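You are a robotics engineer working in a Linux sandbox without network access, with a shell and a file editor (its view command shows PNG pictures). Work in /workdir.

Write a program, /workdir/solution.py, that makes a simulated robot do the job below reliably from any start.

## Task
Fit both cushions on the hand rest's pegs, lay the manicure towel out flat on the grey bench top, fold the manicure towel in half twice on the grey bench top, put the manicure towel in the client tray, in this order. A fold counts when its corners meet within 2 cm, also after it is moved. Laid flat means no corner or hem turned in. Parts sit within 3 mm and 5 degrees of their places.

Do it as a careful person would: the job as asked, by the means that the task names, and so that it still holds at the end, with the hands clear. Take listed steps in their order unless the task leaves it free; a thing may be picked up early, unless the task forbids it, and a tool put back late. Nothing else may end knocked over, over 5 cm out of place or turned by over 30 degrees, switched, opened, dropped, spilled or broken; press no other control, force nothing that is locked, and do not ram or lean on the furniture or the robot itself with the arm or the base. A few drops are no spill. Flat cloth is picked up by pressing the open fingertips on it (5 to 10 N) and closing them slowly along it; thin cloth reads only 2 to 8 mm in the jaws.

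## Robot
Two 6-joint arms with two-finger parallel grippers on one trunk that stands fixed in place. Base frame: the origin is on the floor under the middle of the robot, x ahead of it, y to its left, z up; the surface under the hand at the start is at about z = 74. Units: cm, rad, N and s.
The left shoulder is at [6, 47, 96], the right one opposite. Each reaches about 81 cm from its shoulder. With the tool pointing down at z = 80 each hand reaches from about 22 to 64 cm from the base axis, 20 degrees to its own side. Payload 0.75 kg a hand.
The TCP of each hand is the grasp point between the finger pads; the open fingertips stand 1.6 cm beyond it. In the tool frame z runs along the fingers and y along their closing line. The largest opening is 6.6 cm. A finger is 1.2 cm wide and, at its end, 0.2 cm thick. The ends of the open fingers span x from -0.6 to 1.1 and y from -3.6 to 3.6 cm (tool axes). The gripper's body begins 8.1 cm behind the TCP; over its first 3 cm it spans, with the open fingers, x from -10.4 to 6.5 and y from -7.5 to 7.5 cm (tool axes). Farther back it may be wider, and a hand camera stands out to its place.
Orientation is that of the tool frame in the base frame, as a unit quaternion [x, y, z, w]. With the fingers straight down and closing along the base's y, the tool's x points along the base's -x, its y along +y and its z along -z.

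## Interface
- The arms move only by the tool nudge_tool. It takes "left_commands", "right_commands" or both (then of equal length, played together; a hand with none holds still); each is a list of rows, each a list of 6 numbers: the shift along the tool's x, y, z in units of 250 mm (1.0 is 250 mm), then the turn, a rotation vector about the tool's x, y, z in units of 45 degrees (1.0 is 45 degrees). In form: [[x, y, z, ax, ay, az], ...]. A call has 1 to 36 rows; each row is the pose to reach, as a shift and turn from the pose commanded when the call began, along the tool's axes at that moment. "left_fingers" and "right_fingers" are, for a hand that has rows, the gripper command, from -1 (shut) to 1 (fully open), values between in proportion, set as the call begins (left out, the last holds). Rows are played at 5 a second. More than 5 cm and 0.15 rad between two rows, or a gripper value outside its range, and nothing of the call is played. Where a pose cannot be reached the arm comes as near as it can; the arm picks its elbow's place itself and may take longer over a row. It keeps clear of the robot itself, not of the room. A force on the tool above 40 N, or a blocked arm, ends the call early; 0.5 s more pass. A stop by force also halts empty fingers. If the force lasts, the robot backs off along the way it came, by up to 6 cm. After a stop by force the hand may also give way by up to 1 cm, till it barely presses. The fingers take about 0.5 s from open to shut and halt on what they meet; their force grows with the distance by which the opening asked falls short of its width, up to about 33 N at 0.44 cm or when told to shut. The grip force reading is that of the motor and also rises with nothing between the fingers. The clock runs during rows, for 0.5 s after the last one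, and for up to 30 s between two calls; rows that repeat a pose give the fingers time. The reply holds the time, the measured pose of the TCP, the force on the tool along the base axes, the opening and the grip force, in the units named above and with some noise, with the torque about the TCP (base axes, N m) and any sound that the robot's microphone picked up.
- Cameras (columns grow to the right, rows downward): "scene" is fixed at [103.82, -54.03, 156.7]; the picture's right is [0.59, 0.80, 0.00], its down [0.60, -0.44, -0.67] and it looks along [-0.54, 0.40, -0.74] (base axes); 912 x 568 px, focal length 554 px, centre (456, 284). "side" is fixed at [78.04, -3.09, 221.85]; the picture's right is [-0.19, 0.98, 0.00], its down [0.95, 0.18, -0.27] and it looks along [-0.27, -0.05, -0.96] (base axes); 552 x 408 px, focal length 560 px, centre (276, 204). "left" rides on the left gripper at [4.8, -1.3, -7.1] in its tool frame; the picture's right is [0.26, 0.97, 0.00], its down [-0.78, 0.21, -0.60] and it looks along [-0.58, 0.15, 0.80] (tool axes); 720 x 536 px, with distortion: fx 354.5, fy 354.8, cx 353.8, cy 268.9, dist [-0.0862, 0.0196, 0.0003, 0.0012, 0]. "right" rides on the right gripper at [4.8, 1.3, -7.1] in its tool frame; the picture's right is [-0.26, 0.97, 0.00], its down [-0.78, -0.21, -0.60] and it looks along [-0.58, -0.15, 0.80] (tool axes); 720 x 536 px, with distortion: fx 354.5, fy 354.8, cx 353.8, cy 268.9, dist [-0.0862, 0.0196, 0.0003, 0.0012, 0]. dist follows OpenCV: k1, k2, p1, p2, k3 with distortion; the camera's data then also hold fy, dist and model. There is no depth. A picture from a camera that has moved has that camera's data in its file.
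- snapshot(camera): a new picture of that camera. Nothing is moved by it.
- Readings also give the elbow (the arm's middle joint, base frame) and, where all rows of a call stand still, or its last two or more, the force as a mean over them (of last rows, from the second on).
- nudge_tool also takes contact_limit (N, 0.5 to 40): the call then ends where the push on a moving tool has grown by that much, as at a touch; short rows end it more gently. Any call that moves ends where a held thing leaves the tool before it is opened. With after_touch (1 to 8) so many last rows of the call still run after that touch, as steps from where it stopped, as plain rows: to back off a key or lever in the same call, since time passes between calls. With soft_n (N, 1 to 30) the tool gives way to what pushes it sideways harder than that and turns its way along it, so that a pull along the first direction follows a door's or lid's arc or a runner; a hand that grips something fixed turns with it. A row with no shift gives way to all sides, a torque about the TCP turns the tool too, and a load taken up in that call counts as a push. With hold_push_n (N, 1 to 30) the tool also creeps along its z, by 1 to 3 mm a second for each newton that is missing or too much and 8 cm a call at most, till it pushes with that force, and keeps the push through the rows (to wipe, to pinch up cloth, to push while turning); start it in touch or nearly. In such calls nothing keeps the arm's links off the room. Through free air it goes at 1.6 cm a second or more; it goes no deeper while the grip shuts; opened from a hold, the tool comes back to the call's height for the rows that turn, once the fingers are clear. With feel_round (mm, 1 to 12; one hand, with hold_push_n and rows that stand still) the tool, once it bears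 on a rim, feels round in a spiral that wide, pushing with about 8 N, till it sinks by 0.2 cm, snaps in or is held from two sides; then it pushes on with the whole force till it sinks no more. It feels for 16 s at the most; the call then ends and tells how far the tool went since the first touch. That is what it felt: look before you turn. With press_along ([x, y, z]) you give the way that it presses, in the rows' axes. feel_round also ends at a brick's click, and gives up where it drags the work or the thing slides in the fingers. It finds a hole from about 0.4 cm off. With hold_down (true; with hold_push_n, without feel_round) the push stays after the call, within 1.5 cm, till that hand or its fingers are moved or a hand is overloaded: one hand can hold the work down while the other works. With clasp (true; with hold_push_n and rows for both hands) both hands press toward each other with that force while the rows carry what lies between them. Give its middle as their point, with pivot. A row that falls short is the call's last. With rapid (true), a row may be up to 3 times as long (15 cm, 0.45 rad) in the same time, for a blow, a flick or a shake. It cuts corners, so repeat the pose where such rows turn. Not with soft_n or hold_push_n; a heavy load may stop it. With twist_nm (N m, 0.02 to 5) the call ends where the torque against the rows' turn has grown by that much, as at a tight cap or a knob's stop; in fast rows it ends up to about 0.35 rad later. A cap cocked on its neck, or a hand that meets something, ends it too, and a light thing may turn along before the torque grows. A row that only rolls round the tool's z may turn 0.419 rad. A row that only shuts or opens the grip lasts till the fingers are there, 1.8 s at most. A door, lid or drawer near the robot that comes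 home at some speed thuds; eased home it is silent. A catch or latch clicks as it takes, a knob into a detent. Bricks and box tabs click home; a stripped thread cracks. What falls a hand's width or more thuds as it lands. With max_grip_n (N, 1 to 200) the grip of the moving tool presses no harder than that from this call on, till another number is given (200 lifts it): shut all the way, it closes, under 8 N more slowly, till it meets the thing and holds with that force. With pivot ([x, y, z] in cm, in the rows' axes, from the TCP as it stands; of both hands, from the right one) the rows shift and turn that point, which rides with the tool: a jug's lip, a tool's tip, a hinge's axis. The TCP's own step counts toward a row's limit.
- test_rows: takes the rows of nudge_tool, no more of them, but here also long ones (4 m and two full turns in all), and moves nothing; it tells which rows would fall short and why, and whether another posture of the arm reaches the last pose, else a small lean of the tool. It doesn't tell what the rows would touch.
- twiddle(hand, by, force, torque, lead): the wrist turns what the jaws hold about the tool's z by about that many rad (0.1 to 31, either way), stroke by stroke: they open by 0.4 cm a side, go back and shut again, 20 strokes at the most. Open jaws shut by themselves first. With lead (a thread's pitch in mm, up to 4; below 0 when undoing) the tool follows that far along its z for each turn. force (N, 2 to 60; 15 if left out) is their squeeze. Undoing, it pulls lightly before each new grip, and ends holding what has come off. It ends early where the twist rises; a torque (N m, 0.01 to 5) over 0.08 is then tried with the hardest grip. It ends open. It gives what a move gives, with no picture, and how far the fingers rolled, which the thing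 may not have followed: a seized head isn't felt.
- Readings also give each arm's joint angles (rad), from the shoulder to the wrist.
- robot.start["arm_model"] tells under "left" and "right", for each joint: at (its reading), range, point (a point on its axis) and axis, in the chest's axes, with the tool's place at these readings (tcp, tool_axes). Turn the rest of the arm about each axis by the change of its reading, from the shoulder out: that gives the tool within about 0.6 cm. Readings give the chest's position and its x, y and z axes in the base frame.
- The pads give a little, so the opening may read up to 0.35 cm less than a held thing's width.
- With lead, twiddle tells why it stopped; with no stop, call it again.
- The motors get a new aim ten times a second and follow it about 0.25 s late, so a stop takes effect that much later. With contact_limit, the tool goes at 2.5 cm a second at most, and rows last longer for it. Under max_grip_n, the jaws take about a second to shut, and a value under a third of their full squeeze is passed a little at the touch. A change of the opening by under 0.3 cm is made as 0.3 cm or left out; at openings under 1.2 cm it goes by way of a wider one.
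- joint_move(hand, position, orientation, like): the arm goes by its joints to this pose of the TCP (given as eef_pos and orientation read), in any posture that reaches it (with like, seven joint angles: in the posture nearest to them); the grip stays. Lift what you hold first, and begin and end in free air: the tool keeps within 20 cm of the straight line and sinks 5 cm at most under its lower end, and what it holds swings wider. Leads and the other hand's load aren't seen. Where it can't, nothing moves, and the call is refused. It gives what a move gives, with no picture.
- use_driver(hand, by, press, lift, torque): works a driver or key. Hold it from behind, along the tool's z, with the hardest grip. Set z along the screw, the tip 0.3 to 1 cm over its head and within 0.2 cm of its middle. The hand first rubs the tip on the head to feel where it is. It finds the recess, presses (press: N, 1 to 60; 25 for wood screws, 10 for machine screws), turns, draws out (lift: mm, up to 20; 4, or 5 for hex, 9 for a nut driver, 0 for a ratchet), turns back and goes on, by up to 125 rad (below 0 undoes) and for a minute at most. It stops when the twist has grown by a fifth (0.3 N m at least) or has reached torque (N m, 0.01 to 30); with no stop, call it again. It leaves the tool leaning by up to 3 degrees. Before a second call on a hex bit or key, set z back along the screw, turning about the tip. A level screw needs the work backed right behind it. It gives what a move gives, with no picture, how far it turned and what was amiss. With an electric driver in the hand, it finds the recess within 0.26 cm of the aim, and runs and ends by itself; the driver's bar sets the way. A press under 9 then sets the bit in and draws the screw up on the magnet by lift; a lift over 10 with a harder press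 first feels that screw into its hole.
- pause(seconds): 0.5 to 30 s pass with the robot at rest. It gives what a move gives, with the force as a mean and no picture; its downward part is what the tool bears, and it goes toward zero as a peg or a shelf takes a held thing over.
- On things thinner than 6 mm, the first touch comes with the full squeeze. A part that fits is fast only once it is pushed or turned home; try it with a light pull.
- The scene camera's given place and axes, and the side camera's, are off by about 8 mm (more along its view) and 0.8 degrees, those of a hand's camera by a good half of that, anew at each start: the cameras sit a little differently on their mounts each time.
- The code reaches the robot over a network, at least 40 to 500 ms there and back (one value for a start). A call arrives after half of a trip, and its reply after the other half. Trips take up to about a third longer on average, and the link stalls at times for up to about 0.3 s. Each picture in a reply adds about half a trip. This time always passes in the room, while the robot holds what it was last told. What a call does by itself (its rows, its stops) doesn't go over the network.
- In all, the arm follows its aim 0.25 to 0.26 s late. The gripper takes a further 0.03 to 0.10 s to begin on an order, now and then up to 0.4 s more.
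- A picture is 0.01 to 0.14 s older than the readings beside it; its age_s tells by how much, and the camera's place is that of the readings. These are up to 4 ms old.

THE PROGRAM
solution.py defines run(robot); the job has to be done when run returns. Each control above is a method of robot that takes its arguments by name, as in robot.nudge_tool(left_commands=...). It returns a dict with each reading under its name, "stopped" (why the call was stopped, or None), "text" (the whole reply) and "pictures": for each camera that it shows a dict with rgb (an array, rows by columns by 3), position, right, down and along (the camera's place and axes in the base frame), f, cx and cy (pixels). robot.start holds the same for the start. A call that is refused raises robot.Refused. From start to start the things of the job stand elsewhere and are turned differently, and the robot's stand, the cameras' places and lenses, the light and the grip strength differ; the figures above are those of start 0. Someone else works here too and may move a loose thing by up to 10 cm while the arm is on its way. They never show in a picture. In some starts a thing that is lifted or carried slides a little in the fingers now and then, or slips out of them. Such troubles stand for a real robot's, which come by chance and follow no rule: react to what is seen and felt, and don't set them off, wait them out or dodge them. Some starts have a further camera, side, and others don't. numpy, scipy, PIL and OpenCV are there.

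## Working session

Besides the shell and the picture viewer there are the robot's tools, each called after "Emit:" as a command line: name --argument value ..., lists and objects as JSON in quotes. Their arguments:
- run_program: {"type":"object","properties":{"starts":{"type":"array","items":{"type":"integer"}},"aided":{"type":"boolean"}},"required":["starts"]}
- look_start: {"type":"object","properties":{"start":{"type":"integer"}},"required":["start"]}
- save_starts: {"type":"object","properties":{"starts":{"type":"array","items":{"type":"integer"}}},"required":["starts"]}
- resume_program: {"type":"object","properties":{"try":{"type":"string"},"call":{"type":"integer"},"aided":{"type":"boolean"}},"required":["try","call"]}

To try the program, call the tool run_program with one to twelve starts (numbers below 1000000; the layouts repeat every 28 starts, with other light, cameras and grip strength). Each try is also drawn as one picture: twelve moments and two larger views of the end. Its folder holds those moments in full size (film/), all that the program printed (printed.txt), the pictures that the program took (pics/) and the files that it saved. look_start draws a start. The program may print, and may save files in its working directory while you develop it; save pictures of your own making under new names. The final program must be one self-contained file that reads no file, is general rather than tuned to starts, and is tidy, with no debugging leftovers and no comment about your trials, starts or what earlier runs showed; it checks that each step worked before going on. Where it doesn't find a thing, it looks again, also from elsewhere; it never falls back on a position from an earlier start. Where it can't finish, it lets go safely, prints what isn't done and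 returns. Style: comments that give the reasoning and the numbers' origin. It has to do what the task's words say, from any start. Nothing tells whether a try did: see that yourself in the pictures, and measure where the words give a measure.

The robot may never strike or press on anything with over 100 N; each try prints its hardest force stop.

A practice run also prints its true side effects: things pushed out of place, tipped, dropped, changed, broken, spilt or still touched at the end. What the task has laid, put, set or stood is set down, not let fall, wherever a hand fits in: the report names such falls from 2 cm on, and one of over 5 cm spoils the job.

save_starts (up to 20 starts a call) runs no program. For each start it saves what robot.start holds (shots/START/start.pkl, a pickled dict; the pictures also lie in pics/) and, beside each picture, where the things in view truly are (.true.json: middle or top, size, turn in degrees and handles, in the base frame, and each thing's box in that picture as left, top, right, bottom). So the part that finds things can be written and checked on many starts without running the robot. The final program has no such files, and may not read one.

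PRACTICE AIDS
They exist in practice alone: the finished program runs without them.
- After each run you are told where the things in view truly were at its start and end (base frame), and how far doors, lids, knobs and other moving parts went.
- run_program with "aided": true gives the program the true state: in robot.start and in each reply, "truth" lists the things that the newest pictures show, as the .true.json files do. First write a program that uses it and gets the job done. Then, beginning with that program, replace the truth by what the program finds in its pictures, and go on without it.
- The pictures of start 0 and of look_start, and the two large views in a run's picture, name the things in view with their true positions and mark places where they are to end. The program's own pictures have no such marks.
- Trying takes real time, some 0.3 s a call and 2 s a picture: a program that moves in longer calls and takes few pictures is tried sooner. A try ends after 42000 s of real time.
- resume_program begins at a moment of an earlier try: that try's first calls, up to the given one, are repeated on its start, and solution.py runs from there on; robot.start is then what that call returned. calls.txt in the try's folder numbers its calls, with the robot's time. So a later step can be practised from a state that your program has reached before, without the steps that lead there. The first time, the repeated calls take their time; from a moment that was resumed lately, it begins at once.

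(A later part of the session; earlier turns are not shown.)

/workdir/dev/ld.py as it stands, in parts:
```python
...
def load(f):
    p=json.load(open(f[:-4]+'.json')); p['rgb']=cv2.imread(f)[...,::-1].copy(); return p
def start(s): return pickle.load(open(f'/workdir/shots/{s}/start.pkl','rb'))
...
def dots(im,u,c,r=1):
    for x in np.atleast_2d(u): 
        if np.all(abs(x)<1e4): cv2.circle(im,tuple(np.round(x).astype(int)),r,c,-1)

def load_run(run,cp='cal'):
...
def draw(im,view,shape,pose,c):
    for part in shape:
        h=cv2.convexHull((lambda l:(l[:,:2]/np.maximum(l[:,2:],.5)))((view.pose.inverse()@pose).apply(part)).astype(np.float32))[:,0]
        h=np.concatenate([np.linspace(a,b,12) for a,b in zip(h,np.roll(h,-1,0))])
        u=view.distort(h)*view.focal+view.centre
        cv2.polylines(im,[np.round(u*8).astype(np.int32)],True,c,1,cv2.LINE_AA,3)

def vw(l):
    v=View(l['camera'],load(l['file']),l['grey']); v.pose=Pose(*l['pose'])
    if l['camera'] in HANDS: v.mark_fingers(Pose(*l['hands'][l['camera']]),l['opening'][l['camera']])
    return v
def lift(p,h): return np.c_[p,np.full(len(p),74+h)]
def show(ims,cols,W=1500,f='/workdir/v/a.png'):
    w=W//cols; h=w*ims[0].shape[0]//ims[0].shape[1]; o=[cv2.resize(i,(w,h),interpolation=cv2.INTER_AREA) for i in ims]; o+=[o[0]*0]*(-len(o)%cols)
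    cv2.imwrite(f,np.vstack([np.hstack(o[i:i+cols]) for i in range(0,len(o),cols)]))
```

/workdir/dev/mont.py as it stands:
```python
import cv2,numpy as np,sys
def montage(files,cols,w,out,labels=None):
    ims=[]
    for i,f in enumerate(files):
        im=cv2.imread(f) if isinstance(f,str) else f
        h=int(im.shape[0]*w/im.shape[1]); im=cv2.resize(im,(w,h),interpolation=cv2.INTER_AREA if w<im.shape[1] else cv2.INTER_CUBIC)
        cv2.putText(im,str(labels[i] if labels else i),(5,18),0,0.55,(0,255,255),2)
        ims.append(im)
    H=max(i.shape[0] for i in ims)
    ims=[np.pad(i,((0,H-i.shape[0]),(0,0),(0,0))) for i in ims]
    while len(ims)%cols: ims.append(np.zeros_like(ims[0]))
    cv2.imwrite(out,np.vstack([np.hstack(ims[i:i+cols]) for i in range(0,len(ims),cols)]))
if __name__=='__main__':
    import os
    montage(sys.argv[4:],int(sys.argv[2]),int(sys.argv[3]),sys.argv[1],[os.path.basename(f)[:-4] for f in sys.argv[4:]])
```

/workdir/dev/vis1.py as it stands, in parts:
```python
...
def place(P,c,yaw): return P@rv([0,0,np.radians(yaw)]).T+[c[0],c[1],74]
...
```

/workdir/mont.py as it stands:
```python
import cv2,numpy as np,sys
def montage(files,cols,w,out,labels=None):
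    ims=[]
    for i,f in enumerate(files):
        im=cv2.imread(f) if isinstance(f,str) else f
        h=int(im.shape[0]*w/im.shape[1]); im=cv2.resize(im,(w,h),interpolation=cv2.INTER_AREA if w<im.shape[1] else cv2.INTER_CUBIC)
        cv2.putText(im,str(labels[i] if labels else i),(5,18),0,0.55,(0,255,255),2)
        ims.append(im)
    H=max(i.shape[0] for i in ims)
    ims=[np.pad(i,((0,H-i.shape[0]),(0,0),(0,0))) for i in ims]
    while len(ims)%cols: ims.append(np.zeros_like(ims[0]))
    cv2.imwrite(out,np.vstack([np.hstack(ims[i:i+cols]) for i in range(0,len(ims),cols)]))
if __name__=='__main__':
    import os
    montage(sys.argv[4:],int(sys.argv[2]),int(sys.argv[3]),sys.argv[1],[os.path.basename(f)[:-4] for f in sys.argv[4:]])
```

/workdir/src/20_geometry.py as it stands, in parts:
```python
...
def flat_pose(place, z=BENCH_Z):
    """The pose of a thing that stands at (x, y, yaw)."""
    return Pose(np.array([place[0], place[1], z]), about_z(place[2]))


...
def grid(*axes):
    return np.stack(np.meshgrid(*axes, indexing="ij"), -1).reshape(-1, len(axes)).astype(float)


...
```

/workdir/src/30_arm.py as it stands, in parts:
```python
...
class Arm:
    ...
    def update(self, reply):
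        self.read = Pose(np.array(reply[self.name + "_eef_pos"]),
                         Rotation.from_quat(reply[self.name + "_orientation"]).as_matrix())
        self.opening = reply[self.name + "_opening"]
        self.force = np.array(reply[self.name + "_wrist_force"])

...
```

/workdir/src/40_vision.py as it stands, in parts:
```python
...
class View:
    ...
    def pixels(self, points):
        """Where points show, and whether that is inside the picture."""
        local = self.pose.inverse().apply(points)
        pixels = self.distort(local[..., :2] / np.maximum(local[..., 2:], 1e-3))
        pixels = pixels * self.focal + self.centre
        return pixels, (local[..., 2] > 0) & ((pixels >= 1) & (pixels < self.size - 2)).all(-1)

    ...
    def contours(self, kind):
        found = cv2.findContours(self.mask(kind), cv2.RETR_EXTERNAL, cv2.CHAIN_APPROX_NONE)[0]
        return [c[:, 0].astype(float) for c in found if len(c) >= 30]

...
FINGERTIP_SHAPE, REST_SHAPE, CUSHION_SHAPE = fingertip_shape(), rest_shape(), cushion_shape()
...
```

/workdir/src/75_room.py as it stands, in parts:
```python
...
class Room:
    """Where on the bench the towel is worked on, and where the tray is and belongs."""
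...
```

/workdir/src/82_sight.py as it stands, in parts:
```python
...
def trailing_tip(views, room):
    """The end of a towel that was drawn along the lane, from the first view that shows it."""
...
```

View /workdir/v/a.png

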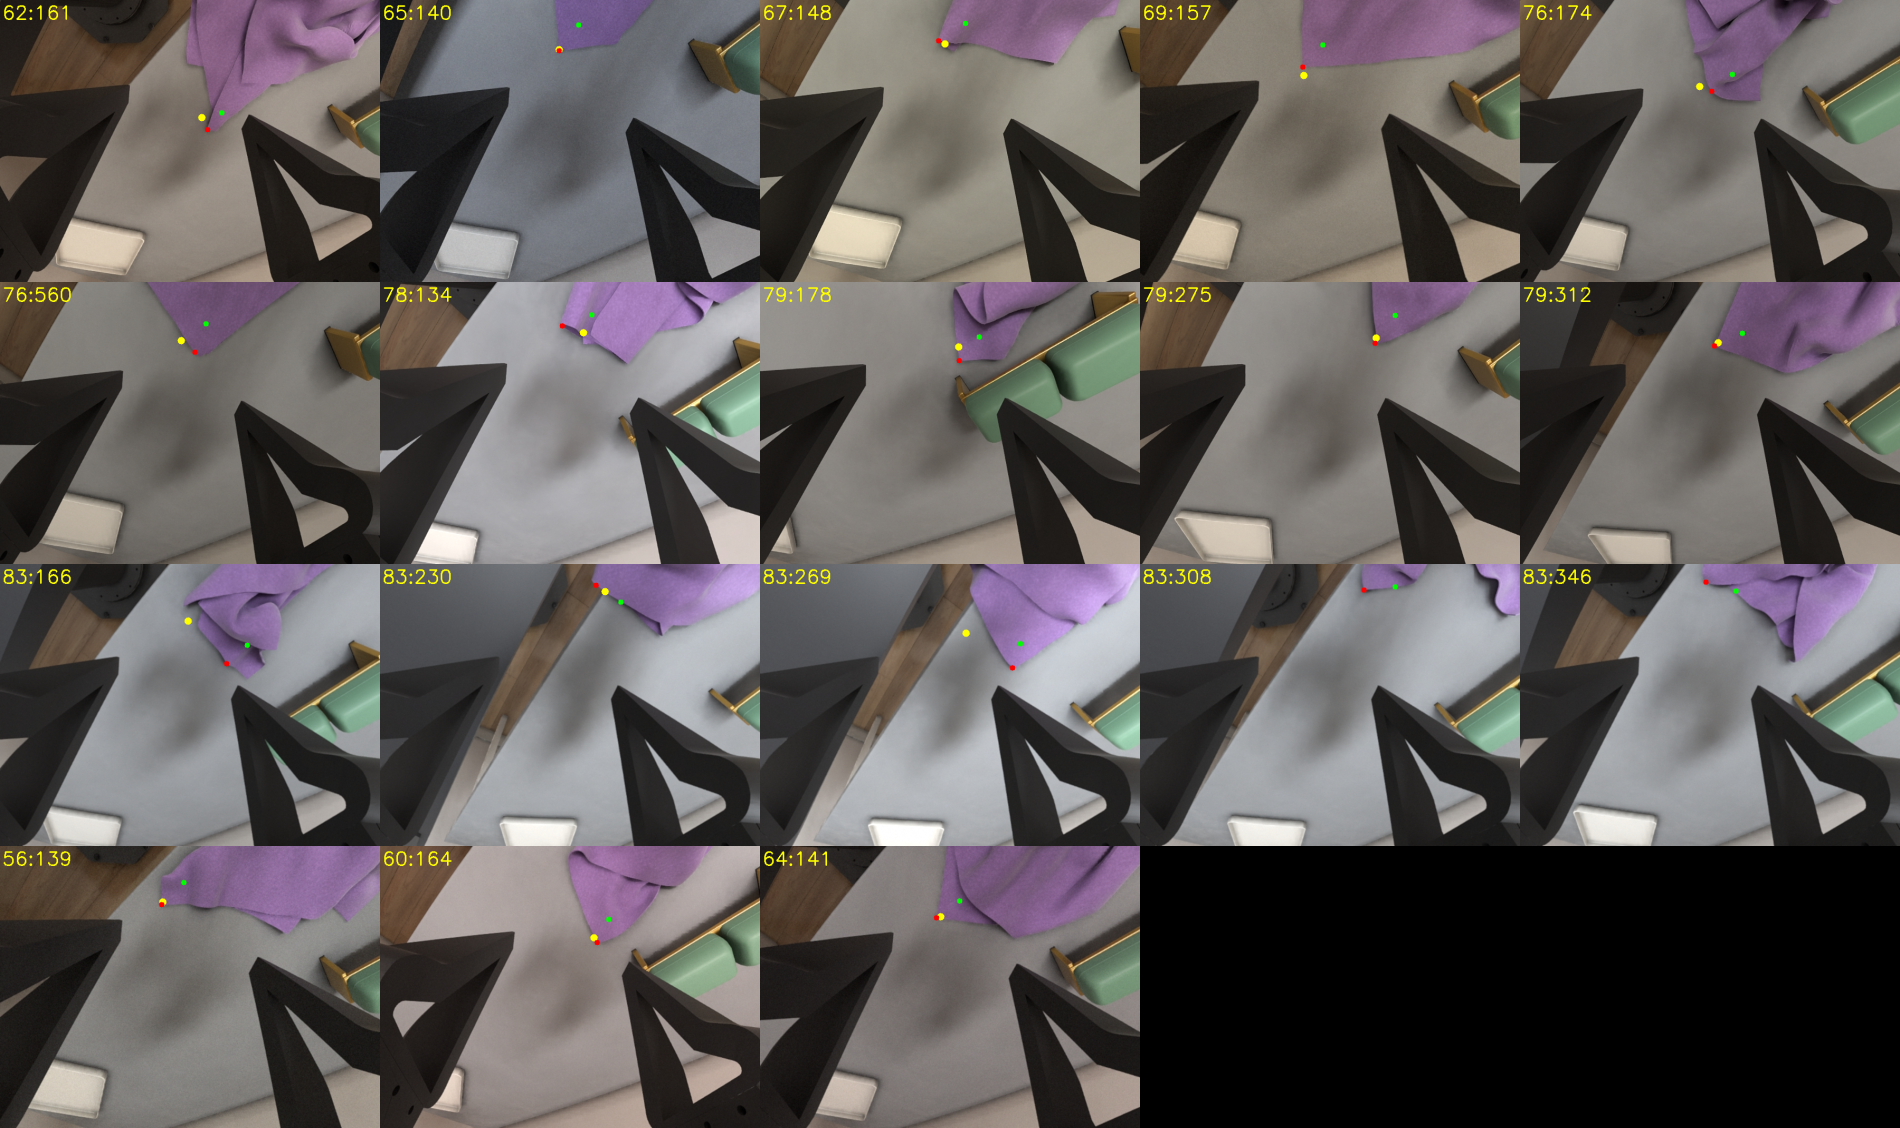

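```bash
cd /workdir; sed -n 60,160p src/60_survey.py; python3 - <<'E'
exec(open('/workdir/dev/ld.py').read())
for run in sorted(glob.glob('/workdir/runs/08[679]_*')):
    try: st=pickle.load(open(run+'/cp_cush.pkl','rb'))
    except Exception: continue
    v=st['values']; print(run[-11:],'edge',st['extra'].get('room',{}).get('edge'),'rest',v['rest'][:2],*['%s %s %s'%(c,v[c][:3],np.degrees(v[c][3:])) for c in st['fixed']])
E
```

```text
    return len(points) > 30


def rest_offset(rig, view):
    """How many cm the rest in a view sticks out of its expected outline; None if it is hidden.

    Edges inside that outline tell nothing: glare on the brass, or the hand before it, makes them.
    """
    points = rest_edges(rig, view)
    if len(points) < 30:
        return None
    misfit = rig.sighting(view, "rest", REST_SHAPE, points)[1](rig.values, 4)
    distance = norm(view.pose.p - at_height(rig.values["rest"], PLATE_TOP))
    return np.percentile(misfit, 80) * distance / 355


def track_rest(rig, views):
    """Fit the rest's place anew, for it stands loose; whether the views agree with it."""
    edges = [(view, rest_edges(rig, view)) for view in views]
    terms = [rig.sighting(view, "rest", REST_SHAPE, points) for view, points in edges if len(points) > 30]
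    before = rig.values["rest"]  # DEBUG
    robust_fit(terms, rig.values, {"rest": (rig.values["rest"], PLACE_PRIOR)}, SCALES)
    offsets = [offset for offset in (rest_offset(rig, view) for view in views) if offset is not None]
    log("track", rig.values["rest"] - before, offsets)  # DEBUG
    return bool(offsets) and max(offsets) < 0.4


def sight_fingertips(rig, hand, views):
    """Add the open fingertips' outline, which tells how the camera sits on the hand.

    The fingers are dark in every view, shadows only in some.
    """
    view, mount = views[0], rig.arms[hand].mount
    brightest = np.max([v.brightness for v in views], axis=0)
    local = mount.inverse().apply(grid([TIP[0]], [-MAX_OPENING / 2, MAX_OPENING / 2], [TIP[2]]))
    tips = local[:, :2] / local[:, 2:] * view.focal + view.centre
    contours = cv2.findContours((brightest < 90).astype(np.uint8), cv2.RETR_EXTERNAL,
                                cv2.CHAIN_APPROX_NONE)[0]
    points = np.concatenate([snap_to_edge(c[:, 0].astype(float), -brightest)[0]
                             for c in contours if len(c) > 300])
    points = view.ideal(points[norm(points[:, None] - tips).min(1) < 90][::3])
    rig.sightings.append(([hand], lambda values, scale: outline_misfit(
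        FINGERTIP_SHAPE, (mount @ small_pose(values[hand])).inverse(), points, 5)))


def seat_frame(rig):
    """The rest's middle on the plate, and the heading along it away from the left arm."""
    x, y, yaw = rig.values["rest"]
    away = angle_of(np.array([x, y]) - rig.arms["left"].shoulder[:2])
    return at_height((x, y), PLATE_TOP), away + wrap(yaw - away, np.pi)


def study_rest(rig, hand, stations):
    """Look at the rest from (heading, lean in degrees, distance), as near to that as is easy."""
    arm, views = rig.arms[hand], []
    for heading, lean, distance in stations:
        middle = at_height(rig.values["rest"][:2], PLATE_TOP)
        poses = (rig.gaze(hand, middle, heading, np.radians(lean + more), distance + 0.4 * more)
                 for more in range(0, 40, 5))
        pose = next((p for p in poses if arm.ease(p) > 0.4 and p.apply(TIP)[2] > BENCH_Z + 11
                     and p.p[0] > 24), None)
        if pose is None:
            continue
        rig.travel({hand: pose})
        views.append(rig.look(hand))
        if sight_rest(rig, views[-1]) and len(views) == 1:
            rig.refit((25, 9))
    if len(views) < 3:
        raise Failed(f"the {hand} hand cannot get a view of the hand rest")
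    return views


def calibrate(rig):
    """Find the rest, and fit the errors of both arms and all cameras to its known outline."""
    rig.add_thing("rest", find_rest(chain(rig.first_views, views_from_anywhere(rig))))
    rig.park(["right"])
    along = seat_frame(rig)[1]
    # Views from all round tell the wrist's errors from the camera's; the last ones are in the
    # posture that fits the cushions, where the errors matter most.
    stations = [(90, 0, 28), (135, 0, 28), (170, 0, 25), (90, 20, 30), (60, -18, 27),
                (0, 0, 25), (-30, 5, 25), (0, 20, 24)]
    views = study_rest(rig, "left", [(along + np.radians(a), b, c) for a, b, c in stations])
    sight_fingertips(rig, "left", views + [v for v in rig.first_views if v.camera == "left"])
    rig.refit()
    for back in (8.0, 1.0):
        middle, along = seat_frame(rig)
        pose = tip_pose(middle + np.r_[-back * direction(along), 5.5], tool_axes(along, 0.35))
        if rig.arms["left"].ease(pose) > 0:
            rig.travel({"left": pose})
            sight_rest(rig, rig.look("left"))
    rig.park(["left"])
    across = angle_of(rig.values["rest"][:2] - rig.arms["right"].shoulder[:2])
    stations = [(0, 10, 38), (25, 0, 32), (0, -5, 30), (-22, 5, 34), (15, 25, 48)]
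    views = study_rest(rig, "right", [(across + np.radians(a), b, c) for a, b, c in stations])
    sight_fingertips(rig, "right", views + [v for v in rig.first_views if v.camera == "right"])
    rig.park(["right"])
    for camera in rig.fixed_cameras:
        sight_rest(rig, rig.look(camera))
    rig.refit()


086_start56 edge 33.5 rest [59.45 25.05] scene [-0.03 -0.05  0.04] [ 0.08 -0.08 -0.07] side [ 0.03  0.04 -0.03] [-0.09  0.05 -0.13]
086_start60 edge 28.0 rest [53.77 14.99] scene [ 0.08  0.05 -0.18] [-0.15  0.13 -0.08] side [ 0.14 -0.21 -0.36] [ 0.54  0.44 -0.02]
086_start63 edge 21.25 rest [45.21 24.46] scene [ 0.02  0.05 -0.06] [-0.12  0.08 -0.  ] side [-0.01  0.17  0.01] [-0.48 -0.04  0.1 ]
086_start64 edge 25.5 rest [50.57 28.98] scene [ 0.43 -0.11 -0.68] [0.47 1.16 0.05] side [ 0.03  0.08 -0.04] [-0.21  0.1   0.08]
087_start57 edge 24.25 rest [49.56 20.3 ] scene [-0.07  0.37 -0.38] [-0.71 -0.13  0.14] side [-0.04 -0.06 -0.25] [ 0.17 -0.05 -0.19]
087_start58 edge 28.75 rest [55.07 24.57] scene [-0.33  0.16 -0.33] [-0.35 -0.66  0.03] side [ 0.07 -0.04 -0.12] [ 0.08  0.16 -0.08]
087_start63 edge 21.25 rest [45.25 24.52] scene [ 0.03  0.06 -0.07] [-0.13  0.1  -0.01] side [-0.01  0.18  0.  ] [-0.49 -0.03  0.07]
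087_start70 edge 20.0 rest [40.26 29.23] scene [ 0.02  0.14 -0.52] [-0.4  -0.07 -0.2 ] side [ 0.01  0.01 -0.13] [-0.02  0.07 -0.05]
087_start71 edge 29.0 rest [55.25 19.65] scene [-0.53  0.14 -0.49] [-0.29 -0.98  0.03] side [ 0.04  0.21 -0.01] [-0.44  0.07 -0.  ]
087_start72 edge 24.25 rest [50.12 29.96] scene [-0.1   0.2  -0.31] [-0.37 -0.14  0.12] side [-0.07 -0.25  0.02] [ 0.53 -0.15  0.09]
087_start73 edge 30.25 rest [55.91 24.5 ] scene [-0.23 -0.06 -0.27] [ 0.11 -0.39  0.18] side [ 0.07  0.35 -0.49] [-0.77  0.24  0.21]
087_start74 edge 28.75 rest [54.57 24.58] scene [-0.05  0.39 -0.61] [-0.69  0.01  0.18] side [ 0.14  0.17 -0.29] [-0.29  0.4   0.07]
087_start75 edge 23.75 rest [49.48 24.98] scene [-0.12 -0.12  0.12] [ 0.14 -0.3  -0.13] side [ 0.11  0.1  -0.14] [-0.21  0.24 -0.01]
087_start76 edge 24.75 rest [50.82 24.72] scene [-0.34  0.19 -0.37] [-0.35 -0.6   0.09] side [-0.07  0.44 -0.04] [-0.85 -0.1   0.17]
087_start77 edge 29.0 rest [55.33 25.05] scene [ 0.31  0.08 -0.16] [-0.17  0.67  0.01] side [ 0.06  0.16 -0.06] [-0.31  0.09 -0.13]
087_start78 edge 23.25 rest [49.15 20.17] scene [0.28 0.23 0.02] [-0.5   0.56  0.09] side [ 0.1  -0.   -0.04] [-0.    0.19 -0.19]
089_start62 edge 29.0 rest [54.4  29.44] scene [-0.08 -0.06 -0.22] [ 0.22 -0.12 -0.11] side [-0.1   0.05 -0.05] [-0.11 -0.16  0.09]
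089_start65 edge 21.5 rest [45.21 24.52] scene [ 0.19  0.6  -0.23] [-1.28  0.55  0.43] side [ 0.02  0.14 -0.03] [-0.37  0.08  0.06]
089_start67 edge 24.0 rest [50.19 29.83] scene [ 0.31 -0.13 -0.46] [ 0.39  0.8  -0.13] side [-0.03 -0.   -0.01] [ 0.03 -0.02 -0.07]
089_start69 edge 29.25 rest [55.44 24.79] scene [-0.17  0.21 -0.36] [-0.41 -0.32  0.06] side [-0.07  0.09 -0.33] [-0.14 -0.05  0.06]
089_start76 edge 24.5 rest [50.48 24.65] scene [-0.32  0.12 -0.42] [-0.26 -0.64  0.05] side [0.04 0.42 0.47] [-0.82 -0.06  0.24]
089_start78 edge 23.0 rest [49.07 20.22] scene [0.29 0.23 0.02] [-0.49  0.55  0.07] side [ 0.1  -0.01 -0.06] [ 0.01  0.2  -0.19]
089_start79 edge 24.25 rest [50.02 19.93] scene [-0.2  -0.12 -0.11] [ 0.32 -0.35 -0.1 ] side [0. 0. 0.] [0. 0. 0.]
089_start83 edge 16.75 rest [49.87 19.06] scene [ 0.22 -0.76  0.55] [ 1.21  0.25 -0.47] side [-0.17  0.12 -0.42] [-0.34 -0.33  0.11]
```

```bash
cd /workdir; python3 - <<'E'
exec(open('/workdir/dev/ld.py').read())
run='/workdir/runs/089_start83'; rig,L=load_run(run,'cush'); room=Room.__new__(Room); room.__dict__.update(pickle.load(open(run+'/cp_cush.pkl','rb'))['extra']['room'])
ims=[]
for n in (166,269,308,346):
    l=[l for l in L if l['n']==n][0]; v=vw(l); im=cv2.imread(l['file'])
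    for c in v.contours('towel'): cv2.polylines(im,[c.astype(np.int32)],True,(0,255,0),1)
    t=trailing_tip([v],room); dots(im,v.pixels(lift(t.place[None],.2))[0],(0,255,255),3)
    for x,c in ((16.75,(0,0,255)),(24,(255,255,0))): dots(im,v.pixels(grid([x],np.arange(-30,31,2),[74]))[0],c,1)
    c=np.array([x for x in l['truth'] if x['name']=='manicure towel'][0]['own_corners']); dots(im,v.pixels(c)[0],(255,0,0),2)
    ims.append(im[30:400,260:700])
show(ims,4,1900)
E
sed -n 1,110p src/40_vision.py
```

```text
# ---------------------------------------------------------------- pictures

# A colour's excess over grey as a weighted sum of red, green and blue.  It is linear, so
# its half-way point across a blurred edge is the edge itself.
TINTS = {"cushion": (-0.6, 1.0, -0.4), "brass": (0.5, 0.5, -1.0), "towel": (0.4, -1.0, 0.6)}
DARK = 58       # fingers and deep shadows stay under this brightness; the bench is over 100
WORK_AREA = grid(np.arange(36, 70), np.arange(-60, 40), [BENCH_Z])  # mostly bare bench


def camera_pose(picture):
    axes = np.array([picture["right"], picture["down"], picture["along"]]).T
    return Pose(np.array(picture["position"], float), Rotation.from_matrix(axes).as_matrix())


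class View:
    """One picture with its lens, its pose and its colours balanced on the grey bench."""

    def __init__(self, camera, picture, grey=None):
        self.camera = camera
        self.given = self.pose = camera_pose(picture)
        self.focal = np.array([picture["f"], picture.get("fy", picture["f"])])
        self.centre = np.array([picture["cx"], picture["cy"]])
        self.dist = np.array(picture.get("dist", np.zeros(5)), float)
        rgb = np.asarray(picture["rgb"], np.float32)
        self.size = np.array(rgb.shape[1::-1])
        self.grey = self.bench_colour(rgb) if grey is None else grey
        self.rgb = rgb / self.grey
        smooth = cv2.GaussianBlur(self.rgb, (0, 0), 1.0)
        self.brightness = smooth.mean(-1)
        # Log ratios to green do not change with shade; the 6 calms the noise in the dark.
        logs = np.log(smooth + 6)
        self.red, self.blue = logs[..., 0] - logs[..., 1], logs[..., 2] - logs[..., 1]
        self.fingers = np.zeros(self.brightness.shape, np.uint8)

    def mark_fingers(self, tool, opening):
        """Note where the camera's own fingers show, with a margin."""
        for sign in (-1, 1):
            finger = np.r_[grid([-0.3, 1.0], [-0.1, 0.3], [1.7]), grid([-2.5, 2.3], [0.2, 3.0], [-4.5])]
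            pixels = self.pixels(tool.apply((finger + [0, opening / 2, 0]) * [1, sign, 1]))[0]
            cv2.fillConvexPoly(self.fingers, cv2.convexHull(pixels.astype(np.int32)), 1)

    def bench_colour(self, rgb):
        pixels, seen = self.pixels(WORK_AREA)
        u, v = pixels[seen].round().astype(int).T
        colours = cv2.GaussianBlur(rgb, (0, 0), 1.5)[v, u]
        colours = colours[colours.mean(1) > DARK]
        if len(colours) < 100:
            return np.ones(3, np.float32)
        return np.median(colours / colours.mean(1, keepdims=True), 0)

    def distort(self, ideal):
        k1, k2, p1, p2, k3 = self.dist
        x, y = ideal[..., 0], ideal[..., 1]
        r2 = np.minimum(x * x + y * y, 4)
        gain = 1 + r2 * (k1 + r2 * (k2 + r2 * k3))
        return np.stack([x * gain + 2 * p1 * x * y + p2 * (r2 + 2 * x * x),
                         y * gain + p1 * (r2 + 2 * y * y) + 2 * p2 * x * y], -1)

    def ideal(self, pixels):
        """Pixels as x/z and y/z of their rays, free of distortion."""
        seen = (np.asarray(pixels, float) - self.centre) / self.focal
        ideal = seen.copy()
        for _ in range(8):
            ideal += seen - self.distort(ideal)
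        return ideal

    def pixels(self, points):
        """Where points show, and whether that is inside the picture."""
        local = self.pose.inverse().apply(points)
        pixels = self.distort(local[..., :2] / np.maximum(local[..., 2:], 1e-3))
        pixels = pixels * self.focal + self.centre
        return pixels, (local[..., 2] > 0) & ((pixels >= 1) & (pixels < self.size - 2)).all(-1)

    def rays(self, pixels):
        ideal = self.ideal(pixels)
        return np.concatenate([ideal, np.ones_like(ideal[..., :1])], -1) @ self.pose.R.T

    def on_plane(self, pixels, height):
        """x and y of what pixels show, if it lies at a height over the bench."""
        rays = self.rays(pixels)
        drop = (BENCH_Z + height - self.pose.p[2]) / np.minimum(rays[..., 2:], -1e-3)
        return (self.pose.p + rays * drop)[..., :2]

    def mask(self, kind):
        """Pixels of one material; the bounds lie about half way from grey to its colour.

        As (red, blue) the towel is near (0.2, 0.33), a cushion (-0.29, -0.18), brass
        (0.25, -0.72) and the wooden floor (0.16, -0.26).
        """
        if kind == "towel":
            found = (self.red + self.blue > 0.22) & (self.blue > 0.1)
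            found &= (self.fingers == 0) | (self.brightness > DARK)     # the fingers mirror it
        elif kind == "cushion":
            found = (self.red < -0.08) & (self.blue < -0.03) & (self.red + self.blue < -0.16)
            found &= self.red < 0.6 * self.blue
        else:
            found = self.blue + 0.6 * self.red < -0.27
        return cv2.morphologyEx(found.astype(np.uint8), cv2.MORPH_OPEN, np.ones((3, 3), np.uint8))

    def contours(self, kind):
        found = cv2.findContours(self.mask(kind), cv2.RETR_EXTERNAL, cv2.CHAIN_APPROX_NONE)[0]
        return [c[:, 0].astype(float) for c in found if len(c) >= 30]

    def outline(self, kind, contour):
        """A contour moved onto the colour edge, and which of its points are true edges.

        Points next to a finger, a deep shadow or the picture's border are not.
        """
        tint = cv2.GaussianBlur(self.rgb @ np.float32(TINTS[kind]), (0, 0), 0.7)
        points, outward = snap_to_edge(contour, tint)
```

View /workdir/v/a.png

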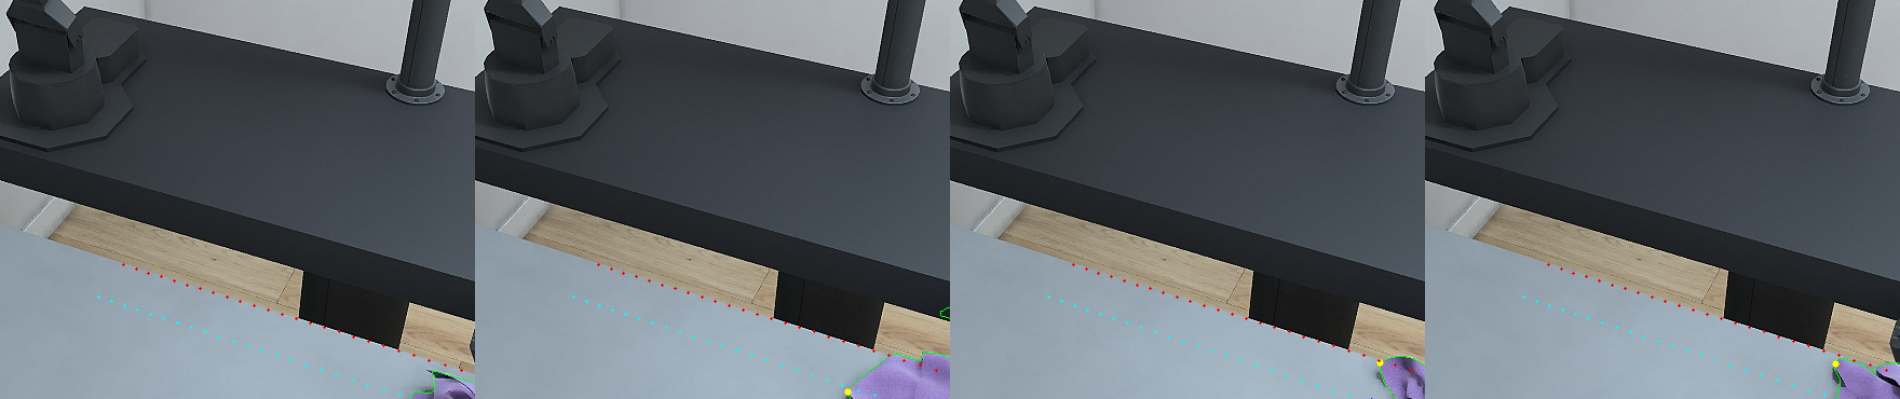

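```bash
cd /workdir; python3 - <<'E'
exec(open('/workdir/dev/ld.py').read())
run='/workdir/runs/089_start83'; rig,L=load_run(run,'cush')
ims=[]
S=[l for l in L if l['camera']=='scene']
for l in (S[0],[l for l in L if l['n']==269][0]):
    v=vw(l); im=cv2.imread(l['file']); print(l['n'],v.given.p,v.pose.p,v.given.R[:,2],v.pose.R[:,2],v.focal)
    c=np.array([x for x in l['truth'] if x['name']=='manicure towel'][0]['own_corners'])
    for pose,col in ((v.pose,(0,0,255)),(v.given,(0,255,255))):
        v.pose=pose; draw(im,v,REST_SHAPE,flat_pose(rig.values['rest']),col); dots(im,v.pixels(grid([24],np.arange(-30,31,2),[74]))[0],col,1); dots(im,v.pixels(c)[0],col,2)
    ims.append(im)
show(ims,2,1900)
for s in range(28):
    try: p=start(s)['pictures']; print(s,np.array(p['scene']['position']).round(),round(p['scene']['f']),'side' in p,end=' | ')
    except Exception as e: pass
E
```

```text
33 [ 95.07  17.6  153.3 ] [ 95.07  17.6  153.3 ] [-0.67 -0.29 -0.69] [-0.67 -0.29 -0.69] [780.3 780.3]
269 [ 95.07  17.6  153.3 ] [ 94.14  17.43 153.47] [-0.67 -0.29 -0.69] [-0.68 -0.3  -0.67] [780.3 780.3]
0 [104. -54. 157.] 554 True | 1 [ 81.  54. 161.] 744 True | 2 [ 81. -62. 170.] 473 True | 3 [ 81. -81. 157.] 497 True | 4 [ 96.  44. 162.] 695 True | 5 [ 91.  55. 151.] 780 True | 6 [111.   8. 171.] 780 True | 7 [ 65.  70. 143.] 750 True | 8 [ 95.  31. 168.] 780 True | 9 [ 93.  89. 170.] 780 True | 10 [ 86.  56. 147.] 780 True | 11 [ 78.  58. 148.] 780 True | 12 [ 93.  34. 156.] 780 True | 13 [ 40.  57. 173.] 523 True | 14 [ 60.  56. 177.] 592 True | 15 [ 49.  54. 167.] 567 True | 16 [ 92.  44. 163.] 769 True | 17 [ 64.  80. 146.] 670 True | 18 [ 96. -54. 167.] 533 True | 19 [ 84.  39. 170.] 780 True | 20 [ 95. -22. 170.] 581 True | 21 [ 70.  61. 146.] 764 True | 22 [ 91.  50. 147.] 780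 True | 23 [105.  71. 183.] 780 True | 24 [ 91. -35. 176.] 531 True | 25 [ 96. -31. 173.] 556 True | 26 [ 93.  60. 147.] 744 True | 27 [ 88.  45. 138.] 780 True | 
```

View /workdir/v/a.png

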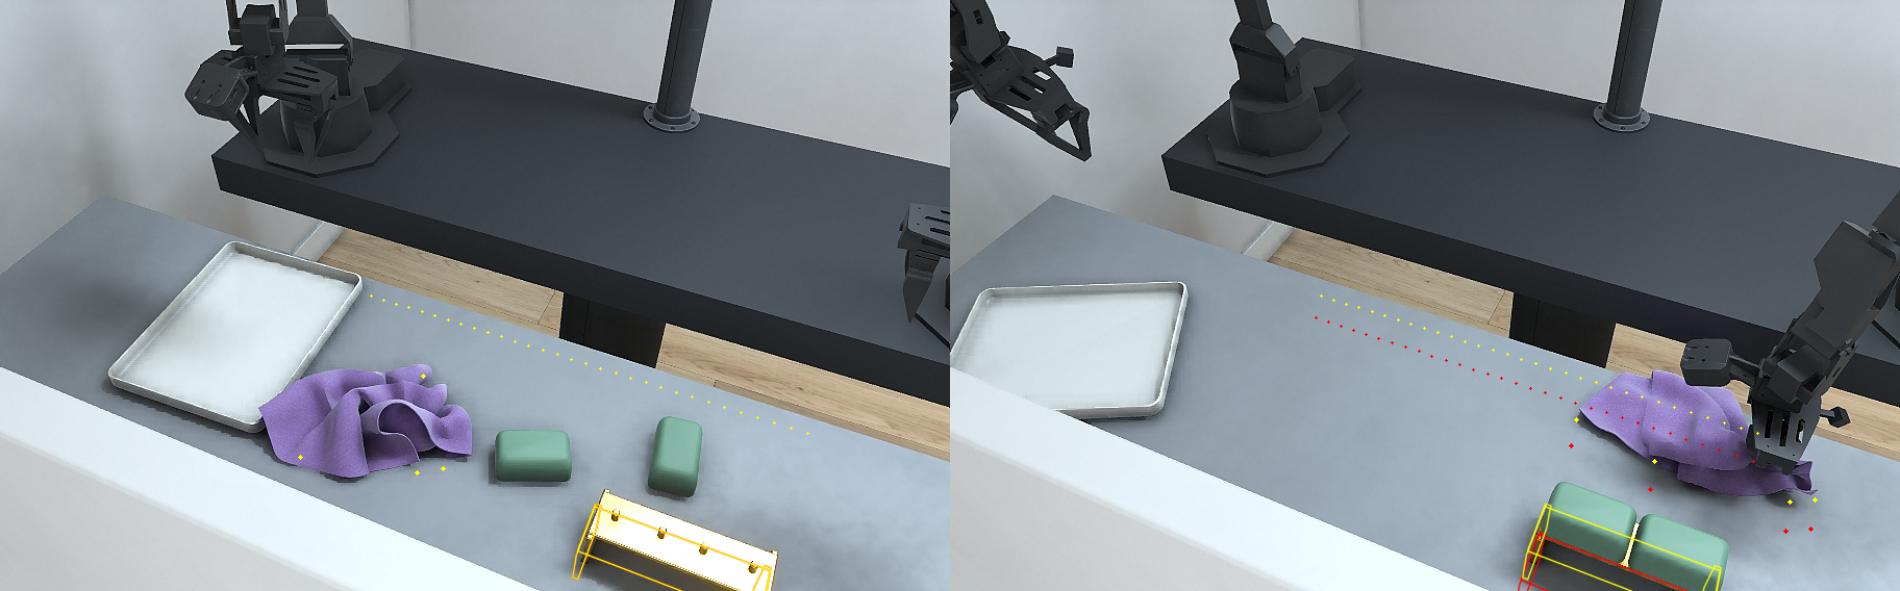

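```bash
cd /workdir; sed -n 110,185p src/40_vision.py; grep -n -E "^def |^[A-Z_]+ =" src/70_cushions.py; sed -n '/^def fit_cushions/,$p' src/70_cushions.py; sed -n '/^def robust_fit/,/^$/p' src/20_geometry.py
```

```text
        points, outward = snap_to_edge(contour, tint)
        true = sample(self.brightness, points + 5 * outward) > DARK
        return points, true & ((contour > 4) & (contour < self.size - 5)).all(1)

    def edge_points(self, kind, contours, hiding=None):
        """Up to about 200 true edge points of some contours, in ideal coordinates.

        Points next to a material that may be hiding this one are left out.
        """
        outlines = [self.outline(kind, contour) for contour in contours]
        points = np.concatenate([np.zeros((0, 2))] + [p[true] for p, true in outlines])
        if hiding:
            points = points[sample(cv2.dilate(self.mask(hiding), np.ones((17, 17))), points) == 0]
        return self.ideal(points[::1 + len(points) // 200])


def sample(image, pixels):
    return map_coordinates(image, [pixels[..., 1], pixels[..., 0]], order=1, mode="nearest")


def snap_to_edge(contour, image):
    """Contour points moved to where the image falls off outward, and that outward direction."""
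    points = gaussian_filter1d(contour, 1.5, axis=0, mode="wrap")
    along = unit(np.roll(points, -2, 0) - np.roll(points, 2, 0))
    outward = np.c_[-along[:, 1], along[:, 0]]
    steps = np.arange(-5, 5.1, 0.5)
    middles = (steps[1:] + steps[:-1]) / 2
    profile = sample(image, points[:, None] + steps[:, None] * outward[:, None])
    fall = np.maximum(-np.diff(profile), 0) * np.exp(-(middles / 4) ** 2)
    fall = np.maximum(fall - 0.4 * fall.max(1, keepdims=True), 0)
    offset = (fall * middles).sum(1) / (fall.sum(1) + 1e-9)
    return points + offset[:, None] * outward, outward


def fingertip_shape():
    """The last 3.6 cm of both open fingers in the tool frame, as fitted to their outline."""
    return [np.r_[grid([-0.14, 0.86], side * (MAX_OPENING / 2 + np.array([0, 0.18])), [1.6]),
                  grid([-1.37, 1.58], side * (MAX_OPENING / 2 + np.array([0.33, 1.72])), [-2.0])]
            for side in (-1, 1)]


def rest_shape():
    """Plate and legs as boxes; the legs stand 3 mm lower than the plate, on 1 mm of felt."""
    length, width = REST_HALF
    legs = [grid([end * (length - 0.55), end * length], [-width, width], [0.1, PLATE_TOP - 0.3])
            for end in (-1, 1)]
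    return [grid([-length, length], [-2.66, 2.66], [PLATE_TOP - 0.45, PLATE_TOP])] + legs


def cushion_shape():
    """A box with rounded corners and a domed top, as fitted to its outline."""
    half, height, corner, top, foot = np.array([4.27, 2.56]), 3.86, 0.92, 1.44, 0.26
    quarter = np.linspace(0, np.pi / 2, 5)
    rings = [(top * (1 - np.cos(a)), height - top * (1 - np.sin(a))) for a in quarter]
    rings += [(0, foot), (foot, 0)]
    points = [np.r_[sign * (half - corner + (corner - inset) * direction(a)), z]
              for inset, z in rings for a in quarter for sign in grid([-1, 1], [-1, 1])]
    return [np.array(points)]


FINGERTIP_SHAPE, REST_SHAPE, CUSHION_SHAPE = fingertip_shape(), rest_shape(), cushion_shape()


def outline_misfit(shape, in_camera, points, scale):
    """Distances, in hand-camera pixels, of edge points from the outline of convex parts."""
    distances = []
    for part in shape:
        local = in_camera.apply(part)
        distances.append(hull_distance(local[:, :2] / np.maximum(local[:, 2:], 0.5), points))
    distances = 355 * np.array(distances)
    if scale > 2:
        return distances.min(0)
    # Close to the fit any part's edge will do: a leg's face can mirror the bench and vanish.
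    return distances[np.abs(distances).argmin(0), np.arange(len(points))]


3:GRIP_HEIGHT = 1.3       # fingertips over a cushion's underside: on its straight sides
4:HELD_WIDTH = (3.6, 5.4)     # what the jaws read on a cushion; it gives by about 0.9
5:CUSHION_HALF = (CUSHION[0] / 2, CUSHION[1] / 2)
6:CARRY_HEIGHT = PLATE_TOP + PEG_HEIGHT + GRIP_HEIGHT + 2.0
7:SEATS = (1, -1)         # the far one first, so that the hand need not reach over a cushion
9:HELD_BIAS = 0.13        # a squeezed cushion's outline puts it this much too near the camera
11:PECKS = [np.zeros(2)] * 2 + [radius * direction(2 * np.pi * (k * 3 % count) / count)
15:STANDING = np.array([5.0, 5.0, 0.3, 0.01, 0.01, 0.5, 0.01])
16:HELD = np.array([0.6, 0.2, 0.3, 0.01, 0.06, 0.03, 0.2])     # it can slide and swing in the jaws
17:SEATED = np.array([0.5, 0.5, 1.0, 0.05, 0.1, 0.05, 0.01])
20:def rest_obstacle(rig, height=PLATE_TOP + CUSHION[2]):
24:def seat_pose(rig, seat):
30:def spot_cushions(rig, view, seated):
41:def nearest_green(view, cushion):
48:def fit_cushion_outline(view, guess, spread, others=()):
70:def measure_standing(view, guess, others):
82:def measure_held(rig, view, held, seated):
93:def plan_cushion_grip(rig, cushion, seat, obstacles):
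109:def grip_cushion(rig, grip):
119:def pick_cushion(rig, seat, seated, setbacks):
153:def peck(rig, home):
171:def push_on_pegs(rig, seat, held, seated, setbacks):
204:def fit_cushion(rig, seat, seated, setbacks):
221:def view_rest(rig):
234:def seated_cushions(rig):
255:def fit_cushions(rig):
def fit_cushions(rig):
    seated, setbacks = [], 0
    for _ in range(9):
        try:
            fit_cushion(rig, next(s for s in SEATS if s not in seated), seated, setbacks)
            setbacks = 0
        except MISHAPS as trouble:
            print("Trying again:", trouble)
            setbacks += 1
        seated = seated_cushions(rig)
        if len(seated) == len(SEATS):
            return
    raise Failed(f"only {len(seated)} of the two cushions could be fitted")


def robust_fit(groups, values, priors, scales, rounds=6):
    """Gauss-Newton fit with Cauchy weights; changes the blocks named in `priors`.
```

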